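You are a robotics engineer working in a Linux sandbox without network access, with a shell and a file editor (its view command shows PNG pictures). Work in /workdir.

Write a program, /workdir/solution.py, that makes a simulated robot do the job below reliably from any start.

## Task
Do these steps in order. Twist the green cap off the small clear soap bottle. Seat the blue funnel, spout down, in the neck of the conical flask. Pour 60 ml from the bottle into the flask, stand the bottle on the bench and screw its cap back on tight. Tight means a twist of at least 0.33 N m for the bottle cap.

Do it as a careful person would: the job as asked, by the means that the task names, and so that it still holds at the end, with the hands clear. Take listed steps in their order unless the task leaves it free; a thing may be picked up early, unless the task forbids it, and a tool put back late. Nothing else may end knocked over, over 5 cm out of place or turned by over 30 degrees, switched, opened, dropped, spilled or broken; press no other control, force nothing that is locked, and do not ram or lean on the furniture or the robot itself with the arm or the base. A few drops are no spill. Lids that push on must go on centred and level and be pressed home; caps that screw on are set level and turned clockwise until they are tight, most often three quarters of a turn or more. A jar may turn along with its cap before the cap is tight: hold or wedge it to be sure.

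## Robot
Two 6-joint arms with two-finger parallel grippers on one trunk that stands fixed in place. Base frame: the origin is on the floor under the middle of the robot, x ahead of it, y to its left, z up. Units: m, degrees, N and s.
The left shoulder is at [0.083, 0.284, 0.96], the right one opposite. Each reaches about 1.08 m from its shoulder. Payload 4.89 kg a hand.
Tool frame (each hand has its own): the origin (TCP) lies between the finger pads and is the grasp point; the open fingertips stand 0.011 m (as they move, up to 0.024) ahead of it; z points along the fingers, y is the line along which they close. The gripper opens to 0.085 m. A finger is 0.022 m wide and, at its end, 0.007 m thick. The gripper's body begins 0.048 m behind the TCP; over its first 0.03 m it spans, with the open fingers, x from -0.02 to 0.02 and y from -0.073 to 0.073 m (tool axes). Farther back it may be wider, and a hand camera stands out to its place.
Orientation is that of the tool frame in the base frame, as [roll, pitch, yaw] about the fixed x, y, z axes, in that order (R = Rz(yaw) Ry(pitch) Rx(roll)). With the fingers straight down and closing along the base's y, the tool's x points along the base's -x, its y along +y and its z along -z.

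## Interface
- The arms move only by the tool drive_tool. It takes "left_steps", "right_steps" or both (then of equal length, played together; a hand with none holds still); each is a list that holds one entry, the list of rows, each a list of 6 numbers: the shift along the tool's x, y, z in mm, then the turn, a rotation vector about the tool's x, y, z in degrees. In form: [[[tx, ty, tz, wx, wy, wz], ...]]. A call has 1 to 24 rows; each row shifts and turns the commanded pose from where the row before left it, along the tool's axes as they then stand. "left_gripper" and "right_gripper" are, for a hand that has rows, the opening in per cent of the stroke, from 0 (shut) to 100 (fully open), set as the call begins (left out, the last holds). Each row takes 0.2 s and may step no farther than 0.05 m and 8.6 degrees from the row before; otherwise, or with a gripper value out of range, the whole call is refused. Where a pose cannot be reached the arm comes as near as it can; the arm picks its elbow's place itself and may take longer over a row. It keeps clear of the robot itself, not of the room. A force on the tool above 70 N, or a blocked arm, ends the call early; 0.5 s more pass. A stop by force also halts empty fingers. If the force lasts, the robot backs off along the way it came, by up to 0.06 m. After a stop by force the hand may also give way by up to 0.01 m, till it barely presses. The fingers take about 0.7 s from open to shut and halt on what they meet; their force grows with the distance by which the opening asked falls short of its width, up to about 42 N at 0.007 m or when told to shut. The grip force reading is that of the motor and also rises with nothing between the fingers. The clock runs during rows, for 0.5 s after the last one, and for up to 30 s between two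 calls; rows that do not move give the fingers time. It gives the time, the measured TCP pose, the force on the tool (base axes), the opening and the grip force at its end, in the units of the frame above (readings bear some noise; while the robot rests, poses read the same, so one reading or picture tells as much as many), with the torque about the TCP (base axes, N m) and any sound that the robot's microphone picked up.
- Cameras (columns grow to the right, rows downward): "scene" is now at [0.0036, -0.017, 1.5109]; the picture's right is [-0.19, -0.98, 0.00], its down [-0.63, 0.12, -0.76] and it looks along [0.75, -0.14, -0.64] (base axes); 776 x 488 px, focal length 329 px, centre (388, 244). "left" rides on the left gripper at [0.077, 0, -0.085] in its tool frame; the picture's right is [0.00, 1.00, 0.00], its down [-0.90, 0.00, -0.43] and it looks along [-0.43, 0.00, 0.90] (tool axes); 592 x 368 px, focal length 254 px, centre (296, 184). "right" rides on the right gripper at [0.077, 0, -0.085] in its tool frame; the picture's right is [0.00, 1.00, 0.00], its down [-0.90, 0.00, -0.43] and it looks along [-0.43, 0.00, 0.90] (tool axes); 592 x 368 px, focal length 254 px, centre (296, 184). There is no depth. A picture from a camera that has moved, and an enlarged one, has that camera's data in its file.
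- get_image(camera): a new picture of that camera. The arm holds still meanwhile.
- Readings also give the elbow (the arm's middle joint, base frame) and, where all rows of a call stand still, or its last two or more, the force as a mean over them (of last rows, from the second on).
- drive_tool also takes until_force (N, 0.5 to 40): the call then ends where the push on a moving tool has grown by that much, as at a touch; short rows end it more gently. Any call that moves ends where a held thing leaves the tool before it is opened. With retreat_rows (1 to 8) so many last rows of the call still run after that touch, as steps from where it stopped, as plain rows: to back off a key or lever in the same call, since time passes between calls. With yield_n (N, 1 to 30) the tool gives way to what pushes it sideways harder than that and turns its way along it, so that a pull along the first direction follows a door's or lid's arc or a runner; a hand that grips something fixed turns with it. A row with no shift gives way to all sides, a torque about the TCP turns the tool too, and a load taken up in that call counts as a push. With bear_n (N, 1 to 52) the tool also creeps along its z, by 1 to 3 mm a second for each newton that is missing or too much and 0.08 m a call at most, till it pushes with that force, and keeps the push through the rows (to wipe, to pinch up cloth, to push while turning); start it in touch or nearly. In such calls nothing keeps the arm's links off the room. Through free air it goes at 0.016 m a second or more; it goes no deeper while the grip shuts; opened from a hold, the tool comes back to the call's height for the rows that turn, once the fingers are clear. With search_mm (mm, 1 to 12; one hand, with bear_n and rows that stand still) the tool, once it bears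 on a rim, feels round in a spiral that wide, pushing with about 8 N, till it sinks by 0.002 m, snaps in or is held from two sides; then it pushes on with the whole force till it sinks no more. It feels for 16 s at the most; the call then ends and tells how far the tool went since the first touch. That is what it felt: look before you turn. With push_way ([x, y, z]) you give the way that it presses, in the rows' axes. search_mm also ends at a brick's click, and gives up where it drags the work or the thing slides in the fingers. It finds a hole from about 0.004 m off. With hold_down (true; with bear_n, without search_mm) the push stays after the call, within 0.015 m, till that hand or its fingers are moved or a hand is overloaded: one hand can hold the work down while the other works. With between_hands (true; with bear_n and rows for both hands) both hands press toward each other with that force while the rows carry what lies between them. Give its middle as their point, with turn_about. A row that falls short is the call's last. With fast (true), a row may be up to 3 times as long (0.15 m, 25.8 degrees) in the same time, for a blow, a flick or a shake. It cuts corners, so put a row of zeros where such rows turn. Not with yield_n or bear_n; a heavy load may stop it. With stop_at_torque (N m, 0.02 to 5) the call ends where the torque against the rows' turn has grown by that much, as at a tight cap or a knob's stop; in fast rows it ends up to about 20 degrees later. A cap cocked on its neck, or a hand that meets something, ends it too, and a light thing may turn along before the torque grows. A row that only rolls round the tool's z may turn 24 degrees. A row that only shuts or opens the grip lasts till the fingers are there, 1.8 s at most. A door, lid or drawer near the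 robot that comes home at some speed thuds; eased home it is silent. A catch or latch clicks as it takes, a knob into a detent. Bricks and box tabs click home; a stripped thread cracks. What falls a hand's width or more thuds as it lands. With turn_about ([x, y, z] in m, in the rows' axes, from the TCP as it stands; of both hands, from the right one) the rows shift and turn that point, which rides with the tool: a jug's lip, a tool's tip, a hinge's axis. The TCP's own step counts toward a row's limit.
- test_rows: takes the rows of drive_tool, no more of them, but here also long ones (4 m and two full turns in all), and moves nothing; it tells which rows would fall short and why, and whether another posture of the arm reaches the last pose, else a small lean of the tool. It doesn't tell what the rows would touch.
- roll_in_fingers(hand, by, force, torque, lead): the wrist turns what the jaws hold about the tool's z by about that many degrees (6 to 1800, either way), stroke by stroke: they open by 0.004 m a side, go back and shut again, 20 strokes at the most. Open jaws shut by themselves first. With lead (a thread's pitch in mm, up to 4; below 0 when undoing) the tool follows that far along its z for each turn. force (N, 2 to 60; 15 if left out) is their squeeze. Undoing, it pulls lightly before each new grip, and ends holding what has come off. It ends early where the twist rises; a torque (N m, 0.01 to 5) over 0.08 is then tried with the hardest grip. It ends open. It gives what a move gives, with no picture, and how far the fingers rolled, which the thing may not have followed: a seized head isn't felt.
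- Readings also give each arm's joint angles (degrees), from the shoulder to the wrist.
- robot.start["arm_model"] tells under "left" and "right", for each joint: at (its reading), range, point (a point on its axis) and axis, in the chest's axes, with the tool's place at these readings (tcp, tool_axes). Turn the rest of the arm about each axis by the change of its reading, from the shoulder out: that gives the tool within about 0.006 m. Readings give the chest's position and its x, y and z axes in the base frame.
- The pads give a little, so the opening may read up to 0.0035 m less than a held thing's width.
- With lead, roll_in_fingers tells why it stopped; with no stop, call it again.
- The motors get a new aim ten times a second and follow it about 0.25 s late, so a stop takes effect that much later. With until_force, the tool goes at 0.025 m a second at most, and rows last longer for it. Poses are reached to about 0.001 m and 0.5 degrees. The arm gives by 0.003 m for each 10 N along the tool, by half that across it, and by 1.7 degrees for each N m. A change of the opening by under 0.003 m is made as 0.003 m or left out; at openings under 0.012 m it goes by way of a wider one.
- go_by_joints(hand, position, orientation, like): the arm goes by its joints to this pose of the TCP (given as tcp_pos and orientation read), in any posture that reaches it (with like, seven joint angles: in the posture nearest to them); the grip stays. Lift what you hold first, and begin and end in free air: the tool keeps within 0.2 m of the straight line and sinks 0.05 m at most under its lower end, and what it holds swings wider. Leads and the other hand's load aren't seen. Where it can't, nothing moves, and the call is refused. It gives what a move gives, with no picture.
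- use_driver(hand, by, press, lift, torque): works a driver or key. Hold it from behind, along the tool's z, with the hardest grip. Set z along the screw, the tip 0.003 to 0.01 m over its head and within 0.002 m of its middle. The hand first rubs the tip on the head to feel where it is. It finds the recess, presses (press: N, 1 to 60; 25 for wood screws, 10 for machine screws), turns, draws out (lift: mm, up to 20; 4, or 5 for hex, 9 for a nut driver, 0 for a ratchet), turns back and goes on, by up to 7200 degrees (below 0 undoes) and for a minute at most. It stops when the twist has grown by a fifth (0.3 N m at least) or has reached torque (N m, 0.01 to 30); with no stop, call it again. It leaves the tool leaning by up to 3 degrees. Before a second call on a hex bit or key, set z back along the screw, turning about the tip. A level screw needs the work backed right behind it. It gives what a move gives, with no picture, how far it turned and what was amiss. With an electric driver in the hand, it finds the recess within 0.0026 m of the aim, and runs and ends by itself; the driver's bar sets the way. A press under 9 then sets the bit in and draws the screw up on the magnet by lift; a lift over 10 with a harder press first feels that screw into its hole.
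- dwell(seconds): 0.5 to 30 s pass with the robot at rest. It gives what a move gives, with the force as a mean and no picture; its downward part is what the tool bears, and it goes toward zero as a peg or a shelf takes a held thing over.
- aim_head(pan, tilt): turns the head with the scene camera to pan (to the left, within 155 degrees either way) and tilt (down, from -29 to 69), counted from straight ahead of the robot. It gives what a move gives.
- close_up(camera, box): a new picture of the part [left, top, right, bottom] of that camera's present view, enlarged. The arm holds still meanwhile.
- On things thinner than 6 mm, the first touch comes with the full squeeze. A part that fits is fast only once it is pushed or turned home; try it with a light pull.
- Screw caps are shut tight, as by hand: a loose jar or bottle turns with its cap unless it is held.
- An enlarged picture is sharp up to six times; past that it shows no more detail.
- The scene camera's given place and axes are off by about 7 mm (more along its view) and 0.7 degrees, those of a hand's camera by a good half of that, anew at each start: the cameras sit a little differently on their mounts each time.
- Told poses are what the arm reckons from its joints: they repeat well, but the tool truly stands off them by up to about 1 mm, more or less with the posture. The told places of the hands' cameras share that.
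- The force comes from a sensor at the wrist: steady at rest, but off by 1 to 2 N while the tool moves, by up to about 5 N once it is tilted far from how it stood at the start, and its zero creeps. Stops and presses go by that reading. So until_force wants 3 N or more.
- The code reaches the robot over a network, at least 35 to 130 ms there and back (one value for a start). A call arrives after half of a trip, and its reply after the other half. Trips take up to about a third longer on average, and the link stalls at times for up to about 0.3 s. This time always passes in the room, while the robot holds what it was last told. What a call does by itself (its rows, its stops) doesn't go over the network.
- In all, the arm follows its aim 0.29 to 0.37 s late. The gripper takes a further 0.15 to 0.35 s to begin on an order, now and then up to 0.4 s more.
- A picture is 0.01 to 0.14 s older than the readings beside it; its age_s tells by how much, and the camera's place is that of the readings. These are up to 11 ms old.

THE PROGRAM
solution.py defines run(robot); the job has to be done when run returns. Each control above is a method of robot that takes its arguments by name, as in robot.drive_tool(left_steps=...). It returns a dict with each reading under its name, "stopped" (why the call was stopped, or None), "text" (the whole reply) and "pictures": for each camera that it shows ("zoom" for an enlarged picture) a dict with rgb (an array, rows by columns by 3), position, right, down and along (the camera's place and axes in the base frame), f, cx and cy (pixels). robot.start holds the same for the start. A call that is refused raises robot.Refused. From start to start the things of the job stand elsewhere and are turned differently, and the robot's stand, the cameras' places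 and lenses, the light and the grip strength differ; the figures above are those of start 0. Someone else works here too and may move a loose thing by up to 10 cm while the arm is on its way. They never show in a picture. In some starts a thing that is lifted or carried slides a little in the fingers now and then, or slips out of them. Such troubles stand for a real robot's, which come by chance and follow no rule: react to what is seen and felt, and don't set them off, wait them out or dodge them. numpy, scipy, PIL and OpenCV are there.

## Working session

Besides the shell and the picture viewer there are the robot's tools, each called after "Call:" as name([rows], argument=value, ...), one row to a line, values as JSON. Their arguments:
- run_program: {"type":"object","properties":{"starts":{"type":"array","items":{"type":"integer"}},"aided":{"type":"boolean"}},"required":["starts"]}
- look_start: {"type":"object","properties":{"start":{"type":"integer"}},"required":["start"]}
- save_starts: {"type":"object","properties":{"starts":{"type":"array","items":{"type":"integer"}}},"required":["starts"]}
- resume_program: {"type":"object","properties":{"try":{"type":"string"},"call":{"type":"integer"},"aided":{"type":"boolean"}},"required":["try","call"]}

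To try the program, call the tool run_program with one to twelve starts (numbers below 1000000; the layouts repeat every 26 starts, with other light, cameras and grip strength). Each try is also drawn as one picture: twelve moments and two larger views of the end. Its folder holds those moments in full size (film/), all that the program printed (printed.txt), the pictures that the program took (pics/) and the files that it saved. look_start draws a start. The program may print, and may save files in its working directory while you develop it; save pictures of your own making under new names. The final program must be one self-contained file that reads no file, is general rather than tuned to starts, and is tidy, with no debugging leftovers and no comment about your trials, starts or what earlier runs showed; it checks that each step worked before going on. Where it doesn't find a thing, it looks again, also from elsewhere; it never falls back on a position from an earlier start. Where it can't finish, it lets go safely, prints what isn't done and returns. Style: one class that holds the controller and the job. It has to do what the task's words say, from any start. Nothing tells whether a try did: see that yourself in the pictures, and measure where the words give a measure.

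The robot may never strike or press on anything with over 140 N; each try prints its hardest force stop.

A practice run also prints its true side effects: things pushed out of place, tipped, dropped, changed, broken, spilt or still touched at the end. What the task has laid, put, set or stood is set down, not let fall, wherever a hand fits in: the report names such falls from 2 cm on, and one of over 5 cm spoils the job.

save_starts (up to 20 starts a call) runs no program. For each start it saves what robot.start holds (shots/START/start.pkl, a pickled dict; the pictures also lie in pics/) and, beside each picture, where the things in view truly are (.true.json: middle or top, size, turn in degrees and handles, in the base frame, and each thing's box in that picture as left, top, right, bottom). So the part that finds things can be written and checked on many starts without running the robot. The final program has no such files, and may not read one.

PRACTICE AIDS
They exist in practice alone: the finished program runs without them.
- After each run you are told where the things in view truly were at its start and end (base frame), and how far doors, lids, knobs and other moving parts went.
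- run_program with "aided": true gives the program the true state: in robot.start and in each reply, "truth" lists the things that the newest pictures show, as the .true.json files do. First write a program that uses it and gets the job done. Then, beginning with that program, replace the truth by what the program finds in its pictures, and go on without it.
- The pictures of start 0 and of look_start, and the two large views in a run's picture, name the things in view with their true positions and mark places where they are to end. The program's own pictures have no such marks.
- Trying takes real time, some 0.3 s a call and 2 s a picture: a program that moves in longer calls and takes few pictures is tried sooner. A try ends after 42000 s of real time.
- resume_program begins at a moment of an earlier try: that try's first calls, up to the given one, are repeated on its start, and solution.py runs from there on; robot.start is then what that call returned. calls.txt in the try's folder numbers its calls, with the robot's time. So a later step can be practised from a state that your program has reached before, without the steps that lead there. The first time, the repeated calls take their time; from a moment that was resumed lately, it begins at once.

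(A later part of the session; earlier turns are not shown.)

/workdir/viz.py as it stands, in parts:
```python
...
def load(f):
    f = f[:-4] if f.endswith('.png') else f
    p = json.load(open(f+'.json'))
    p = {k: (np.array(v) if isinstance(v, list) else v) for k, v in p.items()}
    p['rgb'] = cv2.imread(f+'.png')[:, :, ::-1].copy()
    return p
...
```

```bash
cd /workdir; sed -n 421,900p job.py; cat dev.py; cat solution.py
```

```text
        return self.picture(name, [*corner, *(corner + 2 * half)])

    def hidden(self, name, point):
        """Whether an arm stands between a camera and a point."""
        eye = self.camera(name).eye
        balls = np.vstack([self.standing_balls(hand) for hand in SIDE if hand != name])
        way = point - eye
        t = np.clip((balls[:, :3] - eye) @ way / (way @ way), 0, 1)
        return np.any((norm(eye + t[:, None] * way - balls[:, :3], axis=1) < 0.8 * balls[:, 3]) & (t < 0.97))

    def outline(self, name, origin, axis, eye):
        """Points and outward normals of a thing's outline as seen from `eye`, and the tint that shows it."""
        r, s = np.array(SHAPES[name]).T
        high = (eye - origin) @ axis
        x, y, _ = self.frame(axis, eye - origin).T
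        far = (eye - origin) @ x
        length = np.hypot(np.diff(r), np.diff(s))
        out, up = np.diff(s) / length, -np.diff(r) / length
        step = length.sum() / 70
        marks = []
        for i in range(len(length)):
            cosine = (out[i] * r[i] + up[i] * (s[i] - high)) / (out[i] * far + 1e-12)
            if abs(cosine) < 1:
                count = max(1, int(length[i] / step))
                marks += [(r[i] + t * (r[i + 1] - r[i]), s[i] + t * (s[i + 1] - s[i]), sign * np.arccos(cosine), out[i], up[i])
                          for t in (np.arange(count) + 0.5) / count for sign in (1, -1)]
            if i and out[i - 1] * up[i] > up[i - 1] * out[i]:
                for a in np.linspace(0, 2 * np.pi, max(12, int(2 * np.pi * r[i] / step)), endpoint=False):
                    before, after = (out[j] * (r[i] - far * np.cos(a)) + up[j] * (s[i] - high) for j in (i - 1, i))
                    if before * after < 0:
                        marks.append((r[i], s[i], a, abs(after) * out[i - 1] + abs(before) * out[i],
                                      abs(after) * up[i - 1] + abs(before) * up[i]))
        radius, height, around, outward, upward = np.array(marks).T[..., None]
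        radial = np.cos(around) * x + np.sin(around) * y
        points, normals = origin + radius * radial + height * axis, outward * radial + upward * axis
        rays = (points - eye) / norm(points - eye, axis=1)[:, None]
        probes = points[:, None] + np.linspace(-1, 1, 61)[:, None] * s[-1] * rays[:, None] - origin
        along = probes @ axis
        covered = norm(probes - along[..., None] * axis, axis=2) < np.interp(along, s[1:-1], r[1:-1], 0, 0) - 0.0004
        free = ~covered.any(1)
        return points[free], normals[free], np.full(free.sum(), TINT[name])

    @staticmethod
    def flat_normals(view, normals):
        flat = normals @ view.axes[:, :2]
        return flat / norm(flat, axis=1)[:, None]

    def scan(self, view, marks, shifts, blur=1.0):
        """How well edge marks fit the picture when they are moved by each of the shifts."""
        points, normals, tints = marks
        normals = self.flat_normals(view, normals) * (blur + 0.3)
        images = np.stack([cv2.GaussianBlur(tint, (0, 0), blur * 0.7) for tint in view.tints]) if blur > 1 else view.tints
        pixels = self.project(view, points + shifts[:, None])
        inner, outer = (np.clip((pixels + sign * normals).astype(int), 0, view.size - 1) for sign in (-1, 1))
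        rise = images[tints, inner[..., 1], inner[..., 0]] - images[tints, outer[..., 1], outer[..., 0]]
        return np.clip(rise, -1, 1).mean(1)

    def edges(self, view, marks, reach):
        """For each mark: how far out (m) the picture's edge lies, how clear it is, and the size of a pixel."""
        points, normals, tints = marks
        pixel = ((points - view.eye) @ view.axes[:, 2]).clip(0.01) / view.f
        span = np.clip(reach / np.median(pixel), 2, 60)
        steps = np.arange(-np.ceil(span) - 1.5, np.ceil(span) + 2, 0.5)
        start = self.project(view, points)
        spots = start[:, None] + self.flat_normals(view, normals)[:, None] * steps[:, None] - 0.5
        values = np.zeros(spots.shape[:2])
        for tint in set(tints):
            chosen = tints == tint
            values[chosen] = map_coordinates(view.tints[tint], spots[chosen].T[::-1], order=1, mode='nearest').T
        rise, steps = values[:, :-6] - values[:, 6:], steps[3:-3]
        peak = (np.sign(rise) * np.sqrt(abs(rise)) * np.exp(-0.4 * (steps / span) ** 2)).argmax(1).clip(1, len(steps) - 2)
        rows = np.arange(len(peak))
        for _ in range(2):
            peak = (peak + np.stack([rise[rows, peak + k] for k in (-1, 0, 1)]).argmax(0) - 1).clip(1, len(steps) - 2)
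        before, at, after = (rise[rows, peak + k] for k in (-1, 0, 1))
        offset = steps[peak] + 0.5 * np.clip((before - after) / (2 * np.minimum(before - 2 * at + after, -1e-6)), -1, 1)
        inside = np.all((start > 3) & (start < view.size - 3), axis=1)
        slant = norm(normals @ view.axes[:, :2], axis=1) / norm(normals, axis=1)
        return offset * pixel * slant, np.clip(at, 0, 1) * inside, pixel

    def align(self, views, marks_from, pivot, axes, spread, reach, start=np.zeros(3)):
        """Moves a rigid model until its edge marks lie on the pictures' edges.

        `spread` is how far it may be expected to shift (m) along `axes` and to turn (degrees) about them.
        Returns the shift, the rotation about the pivot, and for each view the share of marks that fit."""
        scale = np.r_[spread[:3], np.radians(spread[3:])]
        state = np.r_[axes.T @ start, 0, 0, 0] / np.maximum(scale, 1e-9)
        for narrowing in (1, 0.7, 0.4, 0.25, 0.15, 0.1, 0.1):
            shift = axes @ (state * scale)[:3]
            rotation = Rotation.from_rotvec(axes @ (state * scale)[3:]).as_matrix()
            slopes, misses, trusts, tolerances, shares = [], [], [], [], []
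            for view in views:
                points, normals, tints = marks_from(rotation.T @ (view.eye - pivot - shift) + pivot)
                arms = (points - pivot) @ rotation.T
                normals = normals @ rotation.T / norm(normals, axis=1)[:, None]
                miss, clear, pixel = self.edges(view, (pivot + shift + arms, normals, tints), reach * narrowing)
                shares.append(np.mean((abs(miss) < np.maximum(1.3 * pixel, 0.0006 * len(views))) * np.clip(2 * clear, 0, 1)))
                slopes.append(np.c_[normals @ axes, np.cross(arms, normals) @ axes] * scale)
                misses.append(miss)
                trusts.append(clear / (pixel + 0.0005 * pixel * view.f) ** 2)
                tolerances.append(np.maximum(0.7 * pixel, 0.35 * reach * narrowing))
            slope, miss, trust, tolerance = map(np.concatenate, (slopes, misses, trusts, tolerances))
            change = np.zeros(6)
            for _ in range(5):
                weight = trust / (1 + ((miss - slope @ change) / tolerance) ** 2) ** 2
                change = np.linalg.solve(slope.T @ (slope * weight[:, None]) + np.eye(6), slope.T @ (weight * miss) - state)
            state = state + change
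        return axes @ (state * scale)[:3], Rotation.from_rotvec(axes @ (state * scale)[3:]).as_matrix(), shares

    def remount(self, view, marks_from, shifts, spread, reach, blur):
        """Corrects a camera's mounting so that things whose places are known appear where they are."""
        start = shifts[self.scan(view, marks_from(view.eye), shifts, blur).argmax()]
        shift, rotation, (share,) = self.align([view], marks_from, view.eye, view.axes, spread, reach, start)
        if share > 0.45:
            old_shift, old_twist = self.mount[view.name]
            self.mount[view.name] = (old_shift - old_twist @ view.axes.T @ rotation.T @ shift,
                                     old_twist @ view.axes.T @ rotation.T @ view.axes)
        return share > 0.45

    def calibrate_hand(self, hand):
        """Measures a hand camera's mounting from the open fingers in its picture."""
        view = self.picture(hand, [136, 168, 456, 367])
        p, R = self.pose(hand)
        R = view.axes @ self.mount[hand][1].T @ EYE_AXES.T
        lines = np.vstack([FINGER_EDGES, FINGER_EDGES * [1, -1, 1]]) @ R.T
        first, last, darker = (np.repeat(lines[:, i], 8, axis=0) for i in range(3))
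        points = p + first + np.tile(np.linspace(0, 1, 8), len(lines))[:, None] * (last - first)

        def marks_from(eye):
            normals = np.cross(points - eye, last - first)
            return points, -np.sign((normals * darker).sum(1))[:, None] * normals, np.full(len(points), DARK)

        shifts = np.mgrid[-13:14, -11:12, -15:16].reshape(3, -1).T / 1000 @ R.T
        return self.remount(view, marks_from, shifts, [0.004] * 3 + [0.25] * 3, 0.001, 3)

    def standing(self, name, spot):
        """Origin and axis of a thing that stands in its present way at a spot of the bench."""
        if name == 'funnel' and self.seated:
            return np.r_[spot[:2], BENCH + FUNNEL_SEAT], -UP
        return np.r_[spot[:2], BENCH + CAP_SEAT * (name == 'cap' and self.capped)], UP

    def search(self, view, name, around, span):
        """The likeliest spots for a standing thing within `span` of a spot, best first."""
        found = []
        step = 0.003
        block = np.mgrid[-10:10, -10:10, 0:1].reshape(3, -1).T * step
        for dx in np.arange(-span[0], span[0] + 0.03, 20 * step):
            for dy in np.arange(-span[1], span[1] + 0.03, 20 * step):
                origin, axis = self.standing(name, around[:2] + [dx, dy])
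                centre = self.project(view, origin)
                if np.all((centre > -20) & (centre < view.size + 20)):
                    blur = max(1, 0.002 * view.f / norm(origin - view.eye))
                    scores = self.scan(view, self.outline(name, origin, axis, view.eye), block, blur)
                    found.append((scores.max(), origin + block[scores.argmax()]))
        spots = []
        for score, spot in sorted(found, key=lambda item: -item[0]):
            if score > 0.2 and all(norm(spot - earlier) > 0.02 for earlier in spots):
                spots.append(spot)
        return spots[:4]

    def confirm(self, camera, name, spot, doubt=0.006):
        """Looks closely at a spot; gives the exact origin of the thing if it stands there."""
        origin, axis = self.standing(name, spot)
        radius, height = np.max(SHAPES[name], axis=0)
        centre = origin + axis * height / 2
        view = None if self.hidden(camera, centre) else self.close_up(camera, centre, np.hypot(radius, height / 2) + doubt)
        if view is None:
            return None
        count = int(doubt / 0.0015)
        shifts = np.mgrid[-count:count + 1, -count:count + 1, 0:1].reshape(3, -1).T * 0.0015
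        blur = max(1, 0.001 * view.f / norm(centre - view.eye))
        start = shifts[self.scan(view, self.outline(name, origin, axis, view.eye), shifts, blur).argmax()]
        shift, _, (share,) = self.align([view], lambda eye: self.outline(name, origin, axis, eye), origin, np.eye(3),
                                        [0.02, 0.02, 0, 0, 0, 0], 0.003, start)
        self.note('confirm', camera, name, (origin + shift).round(4), round(share, 2))
        return origin + shift if share > 0.5 else None

    def note(self, *what):
        pass

    def overview(self):
        return self.close_up('scene', np.array([0.92, 0.02, BENCH + 0.03]), 0.36)

    def by_distance(self, point):
        return sorted(self.mount, key=lambda camera: norm(self.camera(camera).eye - point))

    def find(self, name, cameras=None):
        """Finds a standing thing from where the cameras are now: at its last place, else anywhere."""
        known = name in self.things or (name == 'cap' and 'bottle' in self.things)
        around = self.where(name)[0] if known else np.array([0.9, 0, BENCH])
        cameras = cameras or self.by_distance(around)
        for camera in cameras if known else ():
            origin = self.confirm(camera, name, around, 0.009)
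            if origin is not None:
                self.put(name, *self.standing(name, origin))
                return True
        for camera in cameras:
            view = self.overview() if camera == 'scene' else self.picture(camera)
            for spot in self.search(view, name, around, (0.15, 0.15) if known else (0.3, 0.48)):
                origin = self.confirm(camera, name, spot)
                if origin is not None and self.vacant(name, origin):
                    self.put(name, *self.standing(name, origin))
                    return True
        return False

    def vacant(self, name, origin):
        """Whether no other known thing stands at this place."""
        own = 'bottle' if name == 'cap' and self.capped else name
        return all(norm(self.where(other)[0][:2] - origin[:2]) > 0.04 for other in self.things if other != own)

    def map_bench(self, view):
        """Finds the bench's front edge and the near corner of the blue machine in the head camera's picture."""
        x, y = np.arange(0.45, 1.25, 0.003), np.arange(-0.35, 0.7, 0.003)

        def from_above(tint, height):
            pixels = self.project(view, np.stack(np.broadcast_arrays(x[:, None], y, height), -1)) - 0.5
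            return cv2.remap(view.tints[tint], *pixels.astype(np.float32).transpose(2, 0, 1), cv2.INTER_LINEAR,
                             borderMode=cv2.BORDER_REPLICATE)

        darkness = np.median(from_above(DARK, BENCH)[:, y < 0.25], axis=1)
        darker = darkness > np.median(darkness[(x > 0.8) & (x < 1.1)]) + 4
        self.edge = x[darker & (x < 0.85)].max(initial=0.5) + 0.01
        blueness = from_above(BLUE, BENCH + 0.012)
        blue = (blueness > np.median(blueness[x > self.edge]) + 1.6) & (x[:, None] > self.edge + 0.03)
        count, labels, stats, _ = cv2.connectedComponentsWithStats(
            cv2.morphologyEx(blue.astype(np.uint8), cv2.MORPH_OPEN, np.ones((5, 5))))
        for label in range(1, count):
            if stats[label, cv2.CC_STAT_AREA] * 0.003 ** 2 > 0.025:
                rows, columns = np.nonzero(labels == label)
                self.machine = np.array([np.percentile(x[rows], 0.5), np.percentile(y[columns], 0.3)])

    def survey(self):
        """Calibrates the cameras and finds the things, the bench's edge and the machine."""
        self.call('aim_head', pan=0, tilt=38)
        for hand in SIDE:
            self.go(hand, *self.lookout(hand, 1), step=0.04, swing=7, opening=100)
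        self.call('dwell', seconds=0.5)
        for hand in SIDE:
            if not self.calibrate_hand(hand):
                raise RuntimeError('no calibration')
        self.picture('scene')
        exact = {}
        for name in ('funnel', 'cap', 'flask'):
            if not self.find(name, ['scene']):
                raise RuntimeError(f'the {name} was not found')
            for camera in self.by_distance(self.where(name)[0])[:2]:
                origin = self.confirm(camera, name, self.where(name)[0], 0.036)
                if origin is not None:
                    exact[name] = origin
                    self.put(name, origin, UP)
                    break
        view = self.overview()

        def marks_from(eye):
            return [np.concatenate(part) for part in zip(*(self.outline(n, o, UP, eye) for n, o in exact.items()))]

        shifts = np.mgrid[-26:27, -26:27].reshape(2, -1).T * 0.0015 @ view.axes[:, :2].T
        ok = self.remount(view, marks_from, shifts, [0.004, 0.004, 0.008, 0.45, 0.45, 0.45], 0.008, 2)
        self.note('scene calibrated', ok, list(exact))
        self.map_bench(self.picture('scene'))


def run(robot):
    SoapJob(robot).run()
import sys, time, pickle, os, glob, traceback
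sys.path.insert(0, '/workdir')
import numpy as np
np.set_printoptions(suppress=True, precision=4, linewidth=200)
import job
from job import *
class Dev(job.SoapJob):
    def __init__(s, robot, state=None):
        super().__init__(robot)
        s.n = 0; s.log = open('log.txt', 'w', buffering=1); s.truth = {}; s.meta = []
        if state:
            d = pickle.load(open(state, 'rb')); s.__dict__.update(d)
    def note(s, *w):
        print(s.n, '   #', *w, file=s.log)
    def call(s, control, **a):
        r = super().call(control, **a); s.n += 1
        if r.get('truth'):
            for t in r['truth']: s.truth[t['name']] = t
        hs = [h for h in SIDE if h+'_steps' in a or a.get('hand') == h]
        o = {k: (len(v[0]) if k.endswith('steps') else v) for k, v in a.items() if k not in ('like', 'position', 'orientation')}
        line = f"{s.n} {control} {o}"
        for h in hs: line += f" t={r['clock']} p={r[h+'_tcp_pos']} F={r[h+'_force']} T={r[h+'_wrist_torque']} w={r[h+'_width']}/{r[h+'_finger_force']} q={r[h+'_joint angles'][3:]}"
        if 'pictures' in r and r['pictures']:
            fs = sorted(glob.glob('pics/*.png')); line += ' -> '+(os.path.basename(fs[-1]) if fs else '')
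            if r.get('truth'): line += ' TRUTH '+'; '.join(f"{t['name'].split()[-1]} {t.get('centre')} y{t.get('yaw')} t{t.get('tilt')}" for t in r['truth'] if t['name'] in ('soap bottle', 'funnel', 'conical flask', 'bottle cap'))
        else:
            ex = [l for l in r['text'].split('\n') if not l.startswith(('clock', 'left_', 'right_', 'chest', 'head pan', 'left joints', 'right joints'))]
            if ex: line += ' >> '+str(ex)
        print(line, file=s.log)
        return r
    def picture(s, name, box=None):
        v = super().picture(name, box)
        fs = sorted(glob.glob('pics/*.png'))
        m = dict(n=s.n, file=os.path.basename(fs[-1]) if fs else '', view={k: x for k, x in vars(v).items() if k not in ('rgb', 'tints')}, truth=dict(s.truth), state=s.state(), read={k: x for k, x in s.read.items() if k not in ('pictures', 'text', 'arm_model')}, caller=[f.name for f in traceback.extract_stack()[-5:-1]])
        with open('meta.pkl', 'ab') as f: pickle.dump(m, f)
        return v
    def state(s):
        return pickle.loads(pickle.dumps({k: v for k, v in vars(s).items() if k not in ('robot', 'read', 'log', 'meta', 'head', 'lens', 'model')}))
    def save(s, tag):
        d = s.state(); d['model'] = s.model
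        if hasattr(s, 'lens'): d['lens'] = s.lens
        pickle.dump(d, open(f'state_{tag}.pkl', 'wb')); s.note('STATE', tag, 'at call', s.n)
    def true_xy(s, name):
        t = s.truth[{'cap': 'soap bottle' if s.capped else 'bottle cap', 'bottle': 'soap bottle', 'flask': 'conical flask', 'funnel': 'funnel'}[name]]
        o = np.array(t['centre'][:2])
        if name == 'funnel': o -= 0.01*s.level(t['yaw'])[:2]
        return o
import sys; sys.path.insert(0, '/workdir')
from dev import *
def run(robot):
    d = Dev(robot)
    t = time.process_time()
    d.survey()
    out = []
    for n in ['funnel', 'cap', 'flask']:
        o = d.confirm('scene', n, d.where(n)[0], 0.009)
        out.append(f"{n} {((d.where(n)[0][:2]-d.true_xy(n))*1000).round(1)} scene {None if o is None else ((o[:2]-d.true_xy(n))*1000).round(1)}")
    d.note('RESULT', *out, 'edge', round(d.edge, 3), d.machine, 'cpu', round(time.process_time()-t, 1))
```

```bash
cd /workdir; cat runs/008_start0/log.txt | cut -c1-330; ls runs/008_start0 runs/008_start0/pics; grep -h "confirm\|calibrated" runs/008_start{8,15,20,21,23}/log.txt
```

```text
1 aim_head {'pan': 0, 'tilt': 38}
2 drive_tool {'left_steps': 6, 'left_gripper': 100} t=3.2 p=[0.5498, 0.3598, 1.2006] F=[-2.2, -0.6, 1.9] T=[0.07, -0.27, 0.08] w=0.0853/0.0 q=[101.8, 104.2, 72.0, -45.5]
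3 drive_tool {'right_steps': 11, 'right_gripper': 100} t=6.1 p=[0.5502, -0.3598, 1.1996] F=[-1.1, -0.3, -0.1] T=[0.05, -0.13, -0.03] w=0.0853/0.1 q=[101.8, 104.2, 71.6, -45.4]
4 dwell {'seconds': 0.5}
5 close_up {'camera': 'left', 'box': [136, 168, 456, 367]} -> 006_zoom.png TRUTH bottle [0.81, 0.132, 0.869] y-144.0 t0; funnel [0.818, -0.089, 0.862] y64.0 t0; flask [1.003, 0.271, 0.867] y77.0 t0; cap [0.81, 0.132, 0.932] y-144.0 t0
6 close_up {'camera': 'right', 'box': [136, 168, 456, 367]} -> 007_zoom.png TRUTH bottle [0.81, 0.132, 0.869] y-144.0 t0; funnel [0.818, -0.089, 0.862] y64.0 t0; flask [1.003, 0.271, 0.867] y77.0 t0; cap [0.81, 0.132, 0.932] y-144.0 t0
7 get_image {'camera': 'scene'} -> 008_scene.png TRUTH bottle [0.81, 0.132, 0.869] y-144.0 t0; funnel [0.818, -0.089, 0.862] y64.0 t0; flask [1.003, 0.271, 0.867] y77.0 t0; cap [0.81, 0.132, 0.932] y-144.0 t0
8 close_up {'camera': 'scene', 'box': [216, 134, 546, 341]} -> 009_zoom.png TRUTH bottle [0.81, 0.132, 0.869] y-144.0 t0; funnel [0.818, -0.089, 0.862] y64.0 t0; flask [1.003, 0.271, 0.867] y77.0 t0; cap [0.81, 0.132, 0.932] y-144.0 t0
9 close_up {'camera': 'scene', 'box': [353, 206, 482, 288]} -> 010_zoom.png TRUTH bottle [0.81, 0.132, 0.869] y-144.0 t0; funnel [0.818, -0.089, 0.862] y64.0 t0; flask [1.003, 0.271, 0.867] y77.0 t0; cap [0.81, 0.132, 0.932] y-144.0 t0
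9    # confirm scene funnel [ 0.8259 -0.0982  0.8   ] 0.57
10 close_up {'camera': 'right', 'box': [250, 138, 413, 239]} -> 011_zoom.png TRUTH bottle [0.81, 0.132, 0.869] y-144.0 t0; funnel [0.818, -0.089, 0.862] y64.0 t0; flask [1.003, 0.271, 0.867] y77.0 t0; cap [0.81, 0.132, 0.932] y-144.0 t0
10    # confirm right funnel [ 0.8126 -0.0987  0.8   ] 0.79
11 close_up {'camera': 'scene', 'box': [216, 134, 546, 341]} -> 012_zoom.png TRUTH bottle [0.81, 0.132, 0.869] y-144.0 t0; funnel [0.818, -0.089, 0.862] y64.0 t0; flask [1.003, 0.271, 0.867] y77.0 t0; cap [0.81, 0.132, 0.932] y-144.0 t0
12 close_up {'camera': 'scene', 'box': [278, 189, 408, 271]} -> 013_zoom.png TRUTH bottle [0.81, 0.132, 0.869] y-144.0 t0; funnel [0.818, -0.089, 0.862] y64.0 t0; flask [1.003, 0.271, 0.867] y77.0 t0; cap [0.81, 0.132, 0.932] y-144.0 t0
12    # confirm scene cap [0.8246 0.1356 0.9228] 0.66
13 close_up {'camera': 'left', 'box': [220, 176, 318, 238]} -> 014_zoom.png TRUTH bottle [0.81, 0.132, 0.869] y-144.0 t0; funnel [0.818, -0.089, 0.862] y64.0 t0; flask [1.003, 0.271, 0.867] y77.0 t0; cap [0.81, 0.132, 0.932] y-144.0 t0
13    # confirm left cap [0.812  0.1274 0.9228] 1.0
14 close_up {'camera': 'scene', 'box': [216, 134, 546, 341]} -> 015_zoom.png TRUTH bottle [0.81, 0.132, 0.869] y-144.0 t0; funnel [0.818, -0.089, 0.862] y64.0 t0; flask [1.003, 0.271, 0.867] y77.0 t0; cap [0.81, 0.132, 0.932] y-144.0 t0
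15 close_up {'camera': 'scene', 'box': [246, 172, 375, 254]} -> 016_zoom.png TRUTH bottle [0.81, 0.132, 0.869] y-144.0 t0; funnel [0.818, -0.089, 0.862] y64.0 t0; flask [1.003, 0.271, 0.867] y77.0 t0; cap [0.81, 0.132, 0.932] y-144.0 t0
15    # confirm scene flask [1.018  0.2793 0.8   ] 0.56
16 close_up {'camera': 'left', 'box': [285, 162, 430, 253]} -> 018_zoom.png TRUTH bottle [0.81, 0.132, 0.869] y-144.0 t0; funnel [0.818, -0.089, 0.862] y64.0 t0; flask [1.003, 0.271, 0.867] y77.0 t0; cap [0.81, 0.132, 0.932] y-144.0 t0
16    # confirm left flask [1.0077 0.2657 0.8   ] 0.91
17 close_up {'camera': 'scene', 'box': [216, 134, 546, 341]} -> 019_zoom.png TRUTH bottle [0.81, 0.132, 0.869] y-144.0 t0; funnel [0.818, -0.089, 0.862] y64.0 t0; flask [1.003, 0.271, 0.867] y77.0 t0; cap [0.81, 0.132, 0.932] y-144.0 t0
17    # scene calibrated True ['funnel', 'cap', 'flask']
18 get_image {'camera': 'scene'} -> 020_scene.png TRUTH bottle [0.81, 0.132, 0.869] y-144.0 t0; funnel [0.818, -0.089, 0.862] y64.0 t0; flask [1.003, 0.271, 0.867] y77.0 t0; cap [0.81, 0.132, 0.932] y-144.0 t0
19 close_up {'camera': 'scene', 'box': [353, 206, 482, 287]} -> 021_zoom.png TRUTH bottle [0.81, 0.132, 0.869] y-144.0 t0; funnel [0.818, -0.089, 0.862] y64.0 t0; flask [1.003, 0.271, 0.867] y77.0 t0; cap [0.81, 0.132, 0.932] y-144.0 t0
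19    # confirm scene funnel [ 0.8131 -0.1007  0.8   ] 0.71
20 close_up {'camera': 'scene', 'box': [278, 189, 407, 270]} -> 022_zoom.png TRUTH bottle [0.81, 0.132, 0.869] y-144.0 t0; funnel [0.818, -0.089, 0.862] y64.0 t0; flask [1.003, 0.271, 0.867] y77.0 t0; cap [0.81, 0.132, 0.932] y-144.0 t0
20    # confirm scene cap [0.8123 0.1276 0.9228] 1.0
21 close_up {'camera': 'scene', 'box': [246, 172, 375, 253]} -> 023_zoom.png TRUTH bottle [0.81, 0.132, 0.869] y-144.0 t0; funnel [0.818, -0.089, 0.862] y64.0 t0; flask [1.003, 0.271, 0.867] y77.0 t0; cap [0.81, 0.132, 0.932] y-144.0 t0
21    # confirm scene flask [1.0088 0.2661 0.8   ] 0.79
21    # RESULT funnel [-1.  -0.7] scene [-0.6 -2.7] cap [ 2.  -4.6] scene [ 2.3 -4.4] flask [ 4.7 -5.3] scene [ 5.8 -4.9] edge 0.736 [0.921 0.424] cpu 5.5
runs/008_start0:
calls.txt
film
film.png
log.txt
meta.pkl
pics
printed.txt
solution.py

runs/008_start0/pics:
000_left.json
000_left.png
000_right.json
000_right.png
000_scene.json
000_scene.png
006_zoom.json
006_zoom.png
007_zoom.json
007_zoom.png
008_scene.json
008_scene.png
009_zoom.json
009_zoom.png
010_zoom.json
010_zoom.png
011_zoom.json
011_zoom.png
012_zoom.json
012_zoom.png
013_zoom.json
013_zoom.png
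014_zoom.json
014_zoom.png
015_zoom.json
015_zoom.png
016_zoom.json
016_zoom.png
018_zoom.json
018_zoom.png
019_zoom.json
019_zoom.png
020_scene.json
020_scene.png
021_zoom.json
021_zoom.png
022_zoom.json
022_zoom.png
023_zoom.json
023_zoom.png
9    # confirm scene funnel [ 0.7276 -0.2381  0.8   ] 0.88
10    # confirm right funnel [ 0.7304 -0.243   0.8   ] 0.91
12    # confirm scene cap [0.85   0.1259 0.9228] 1.0
13    # confirm left cap [0.8514 0.1218 0.9228] 1.0
15    # confirm scene flask [0.9835 0.1652 0.8   ] 0.7
16    # confirm left flask [0.9844 0.1602 0.8   ] 0.92
17    # scene calibrated True ['funnel', 'cap', 'flask']
19    # confirm scene funnel [ 0.7304 -0.2434  0.8   ] 0.92
20    # confirm scene cap [0.8515 0.1218 0.9228] 1.0
21    # confirm scene flask [0.9857 0.1605 0.8   ] 0.72
9    # confirm scene funnel [ 0.944  -0.1281  0.8   ] 0.55
10    # confirm right funnel [ 0.9691 -0.1453  0.8   ] 0.93
12    # confirm scene cap [1.0195 0.2972 0.9228] 1.0
13    # confirm left cap [1.038  0.2841 0.9228] 1.0
15    # confirm scene flask [0.8705 0.2657 0.8   ] 0.61
16    # confirm left flask [0.8847 0.2514 0.8   ] 0.81
17    # scene calibrated True ['funnel', 'cap', 'flask']
19    # confirm scene funnel [ 0.9676 -0.1459  0.8   ] 0.95
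20    # confirm scene cap [1.0368 0.2847 0.9228] 1.0
21    # confirm scene flask [0.8852 0.2511 0.8   ] 0.86
9    # confirm scene funnel [ 0.9767 -0.3518  0.8   ] 0.61
10    # confirm right funnel [ 0.9659 -0.3488  0.8   ] 0.79
12    # confirm scene cap [0.9111 0.2774 0.9228] 0.62
13    # confirm left cap [0.8988 0.2654 0.9228] 1.0
15    # confirm scene flask [0.9641 0.1475 0.8   ] 0.56
16    # confirm left flask [0.9539 0.1371 0.8   ] 0.93
17    # scene calibrated True ['funnel', 'cap', 'flask']
19    # confirm scene funnel [ 0.9697 -0.3506  0.8   ] 0.89
20    # confirm scene cap [0.8984 0.2645 0.9228] 1.0
21    # confirm scene flask [0.948  0.1373 0.8   ] 0.59
9    # confirm scene funnel [ 0.8669 -0.0849  0.8   ] 0.61
10    # confirm right funnel [ 0.8816 -0.0923  0.8   ] 0.79
12    # confirm scene cap [0.7286 0.1415 0.9228] 0.65
13    # confirm left cap [0.7443 0.1414 0.9228] 0.99
15    # confirm scene flask [ 0.7415 -0.1348  0.8   ] 0.78
16    # confirm right flask [ 0.7518 -0.1415  0.8   ] 0.82
17    # scene calibrated True ['funnel', 'cap', 'flask']
19    # confirm scene funnel [ 0.8819 -0.092   0.8   ] 0.82
20    # confirm scene cap [0.7434 0.1411 0.9228] 1.0
21    # confirm scene flask [ 0.7536 -0.1421  0.8   ] 0.84
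9    # confirm scene funnel [ 0.7062 -0.3036  0.8   ] 0.62
10    # confirm right funnel [ 0.706  -0.3088  0.8   ] 0.97
12    # confirm scene cap [0.7219 0.3934 0.9228] 1.0
13    # confirm left cap [0.7194 0.3885 0.9228] 1.0
15    # confirm scene flask [0.7093 0.0347 0.8   ] 0.76
16    # confirm left flask [0.7132 0.0281 0.8   ] 0.88
17    # scene calibrated True ['funnel', 'cap', 'flask']
19    # confirm scene funnel [ 0.7081 -0.31    0.8   ] 0.9
20    # confirm scene cap [0.719  0.3882 0.9228] 1.0
21    # confirm scene flask [0.7096 0.0291 0.8   ] 0.83
```

```bash
cd /workdir; cat mont.py viz.py; cat runs/008_start0/printed.txt; cat runs/006*/calls.txt | cut -c1-200 | head -40; ls runs
```

```text
import sys, cv2, numpy as np, glob, os
# usage: mont.py out cols width files...
out, cols, W = sys.argv[1], int(sys.argv[2]), int(sys.argv[3])
ims = []
for f in sys.argv[4:]:
    im = cv2.imread(f)
    if im is None: continue
    im = cv2.resize(im, (W, int(W*0.629)), interpolation=cv2.INTER_AREA if im.shape[1] > W else cv2.INTER_CUBIC)
    parts = f.split('/')
    cv2.putText(im, (parts[1] if len(parts) > 2 else '')+' '+parts[-1][:-4], (4, 14), 0, 0.45, (0, 255, 255), 1)
    ims.append(im)
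while len(ims) % cols: ims.append(np.zeros_like(ims[0]))
cv2.imwrite(out, np.vstack([np.hstack(ims[i:i+cols]) for i in range(0, len(ims), cols)]))
import json, cv2, numpy as np
from lib import *
def load(f):
    f = f[:-4] if f.endswith('.png') else f
    p = json.load(open(f+'.json'))
    p = {k: (np.array(v) if isinstance(v, list) else v) for k, v in p.items()}
    p['rgb'] = cv2.imread(f+'.png')[:, :, ::-1].copy()
    return p
def rect(pic, xy, z0=0.795, z1=0.95, half=0.06, res=0.0002, grid=True):
    d = np.r_[np.array(xy)-pic['position'][:2], 0]; d /= np.linalg.norm(d)
    e = np.array([d[1], -d[0], 0])
    a = np.arange(-half, half, res); z = np.arange(z1, z0, -res)
    P = np.r_[xy, 0]+a[None, :, None]*e+z[:, None, None]*UP
    uv = (proj(pic, P)-0.5).astype(np.float32)
    im = cv2.remap(pic['rgb'][:, :, ::-1].copy(), uv[..., 0], uv[..., 1], cv2.INTER_CUBIC)
    if grid:
        o = im.copy()
        for x in range(-int(half*100), int(half*100)+1):
            c = int(round((x/100+half)/res)); cv2.line(o, (c, 0), (c, len(z)), (0, 255, 255), 1); cv2.putText(im, str(x*10), (c-8, 12), 0, 0.35, (0, 0, 255))
        for k in range(0, 30):
            r = int(round((z1-0.8-k/100)/res)); cv2.line(o, (0, r), (len(a), r), (0, 255, 255), 1); cv2.putText(im, str(k*10), (2, r-2), 0, 0.35, (0, 0, 255))
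        im = cv2.addWeighted(im, 0.75, o, 0.25, 0)
    return im
1 1.3 s aim_head
2 2.4 s drive_tool
3 5.7 s go_by_joints
4 5.9 s get_image
5 8.0 s drive_tool
6 9.3 s drive_tool
7 9.4 s get_image
8 11.3 s drive_tool
9 12.3 s drive_tool
10 14.4 s drive_tool
11 14.6 s get_image
12 18.4 s drive_tool
13 18.5 s get_image
14 21.3 s drive_tool
15 22.2 s drive_tool
16 22.3 s get_image
17 22.4 s get_image
18 22.6 s get_image
19 22.7 s close_up
20 24.9 s drive_tool
21 57.8 s roll_in_fingers
22 57.9 s get_image
23 60.1 s drive_tool
24 61.2 s drive_tool
25 62.3 s drive_tool
26 63.2 s drive_tool
27 65.8 s drive_tool
28 68.3 s drive_tool
29 70.8 s drive_tool
30 73.2 s drive_tool
31 75.5 s drive_tool
32 77.8 s drive_tool
33 77.9 s get_image
34 79.3 s drive_tool
35 80.2 s drive_tool
36 80.3 s get_image
37 81.9 s drive_tool
38 83.0 s drive_tool
39 84.7 s drive_tool
40 87.0 s drive_tool
003_start0
004_start0
005_start13
006_start13
007_start1
007_start11
007_start15
007_start16
007_start20
007_start21
007_start23
007_start24
007_start5
007_start6
007_start8
007_start9
008_start0
008_start15
008_start20
008_start21
008_start23
008_start8
```

```bash
cd /workdir; cat top.py | head -30; cat > tmp/lay.py <<'E'
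import json,glob
for s in range(26):
    t=json.load(open(glob.glob(f'/workdir/shots/{s}/pics/*scene.true.json')[0]))
    t=t if isinstance(t,list) else t.get('things',t)
    d={x['name']:x for x in t}
    print(s,*[f"{n.split()[-1]} {d[n]['centre'][:2]}" for n in ('soap bottle','funnel','conical flask')], [ (k,v.get('centre',v.get('top'))) for k,v in d.items() if k not in('soap bottle','funnel','conical flask','bottle cap')] if s in (0,23) else '')
E
python3 tmp/lay.py; python3 mont.py tmp/m.png 2 700 runs/008_start0/pics/020_scene.png runs/008_start21/pics/0{19,20}_scene.png runs/008_start23/pics/0{19,20}_scene.png runs/008_start20/pics/0{19,20}_scene.png
```

```text
from viz import *
import pickle
def top(pic, res=0.004):
    x = np.arange(1.45, 0.5, -res); y = np.arange(0.8, -0.7, -res)
    P = np.stack(np.broadcast_arrays(x[:, None], y[None, :], 0.8), -1)
    uv = (proj(pic, P)-0.5).astype(np.float32)
    im = cv2.remap(pic['rgb'][:, :, ::-1].copy(), uv[..., 0], uv[..., 1], cv2.INTER_LINEAR)
    o = im.copy()
    for v in np.arange(0.6, 1.45, 0.1):
        r = int((1.45-v)/res); cv2.line(o, (0, r), (len(y), r), (0, 255, 255)); cv2.putText(im, '%.1f' % v, (0, r), 0, 0.3, (0, 0, 255))
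    for v in np.arange(-0.6, 0.8, 0.2):
        c = int((0.8-v)/res); cv2.line(o, (c, 0), (c, len(x)), (0, 255, 255)); cv2.putText(im, '%.1f' % v, (c, 10), 0, 0.3, (0, 0, 255))
    return cv2.addWeighted(im, 0.75, o, 0.25, 0)
if __name__ == '__main__':
    ims = []
    for s in range(25):
        im = top(pickle.load(open(f'shots/{s}/start.pkl', 'rb'))['pictures']['scene'])
        cv2.putText(im, str(s), (180, 230), 0, 0.6, (255, 255, 255), 2); ims.append(im)
    cv2.imwrite('tmp/m.png', np.vstack([np.hstack(ims[i:i+5]) for i in range(0, 25, 5)]))
0 bottle [0.81, 0.132] funnel [0.818, -0.089] flask [1.003, 0.271] []
1 bottle [0.972, 0.177] funnel [0.985, -0.054] flask [0.784, -0.231] 
2 bottle [0.828, 0.245] funnel [0.847, -0.23] flask [0.794, 0.002] 
3 bottle [0.811, -0.034] funnel [0.772, -0.262] flask [0.749, 0.074] 
4 bottle [0.76, 0.123] funnel [0.742, -0.268] flask [1.0, 0.042] 
5 bottle [1.061, 0.199] funnel [1.006, -0.265] flask [0.998, 0.051] 
6 bottle [0.917, 0.231] funnel [0.701, 0.065] flask [0.857, 0.088] 
7 bottle [0.704, 0.261] funnel [0.91, -0.283] flask [0.743, 0.023] 
8 bottle [0.849, 0.12] funnel [0.736, -0.238] flask [0.981, 0.158] 
9 bottle [0.785, 0.29] funnel [0.827, 0.07] flask [0.991, 0.107] 
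10 bottle [0.765, -0.111] funnel [0.821, -0.332] flask [0.849, 0.009] 
11 bottle [1.006, 0.126] funnel [0.829, -0.186] flask [0.835, 0.217] 
12 bottle [0.792, 0.211] funnel [0.946, -0.211] flask [0.861, -0.009] 
13 bottle [0.698, 0.033] funnel [0.723, -0.173] flask [0.99, 0.011] 
14 bottle [0.683, 0.301] funnel [0.809, -0.254] flask [0.702, 0.081] 
15 bottle [1.039, 0.285] funnel [0.976, -0.145] flask [0.886, 0.252] 
16 bottle [0.838, 0.386] funnel [1.085, -0.297] flask [0.886, -0.112] 
17 bottle [1.001, 0.174] funnel [0.731, -0.044] flask [0.776, 0.161] 
18 bottle [0.749, 0.154] funnel [0.768, -0.183] flask [0.733, 0.019] 
19 bottle [0.809, 0.101] funnel [0.835, -0.283] flask [0.778, -0.016] 
20 bottle [0.898, 0.269] funnel [0.963, -0.358] flask [0.953, 0.142] 
21 bottle [0.743, 0.141] funnel [0.887, -0.101] flask [0.754, -0.14] 
22 bottle [0.872, 0.346] funnel [0.963, 0.001] flask [0.967, 0.19] 
23 bottle [0.718, 0.389] funnel [0.701, -0.316] flask [0.709, 0.031] []
24 bottle [0.88, 0.23] funnel [0.9, -0.166] flask [1.042, 0.129] 
25 bottle [0.791, 0.347] funnel [0.925, -0.258] flask [0.884, 0.123] [ WARN:0@0.020] global loadsave.cpp:275 findDecoder imread_('runs/008_start21/pics/019_scene.png'): can't open/read file: check file path/integrity
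[ WARN:0@0.034] global loadsave.cpp:275 findDecoder imread_('runs/008_start23/pics/019_scene.png'): can't open/read file: check file path/integrity
[ WARN:0@0.047] global loadsave.cpp:275 findDecoder imread_('runs/008_start20/pics/019_scene.png'): can't open/read file: check file path/integrity
```

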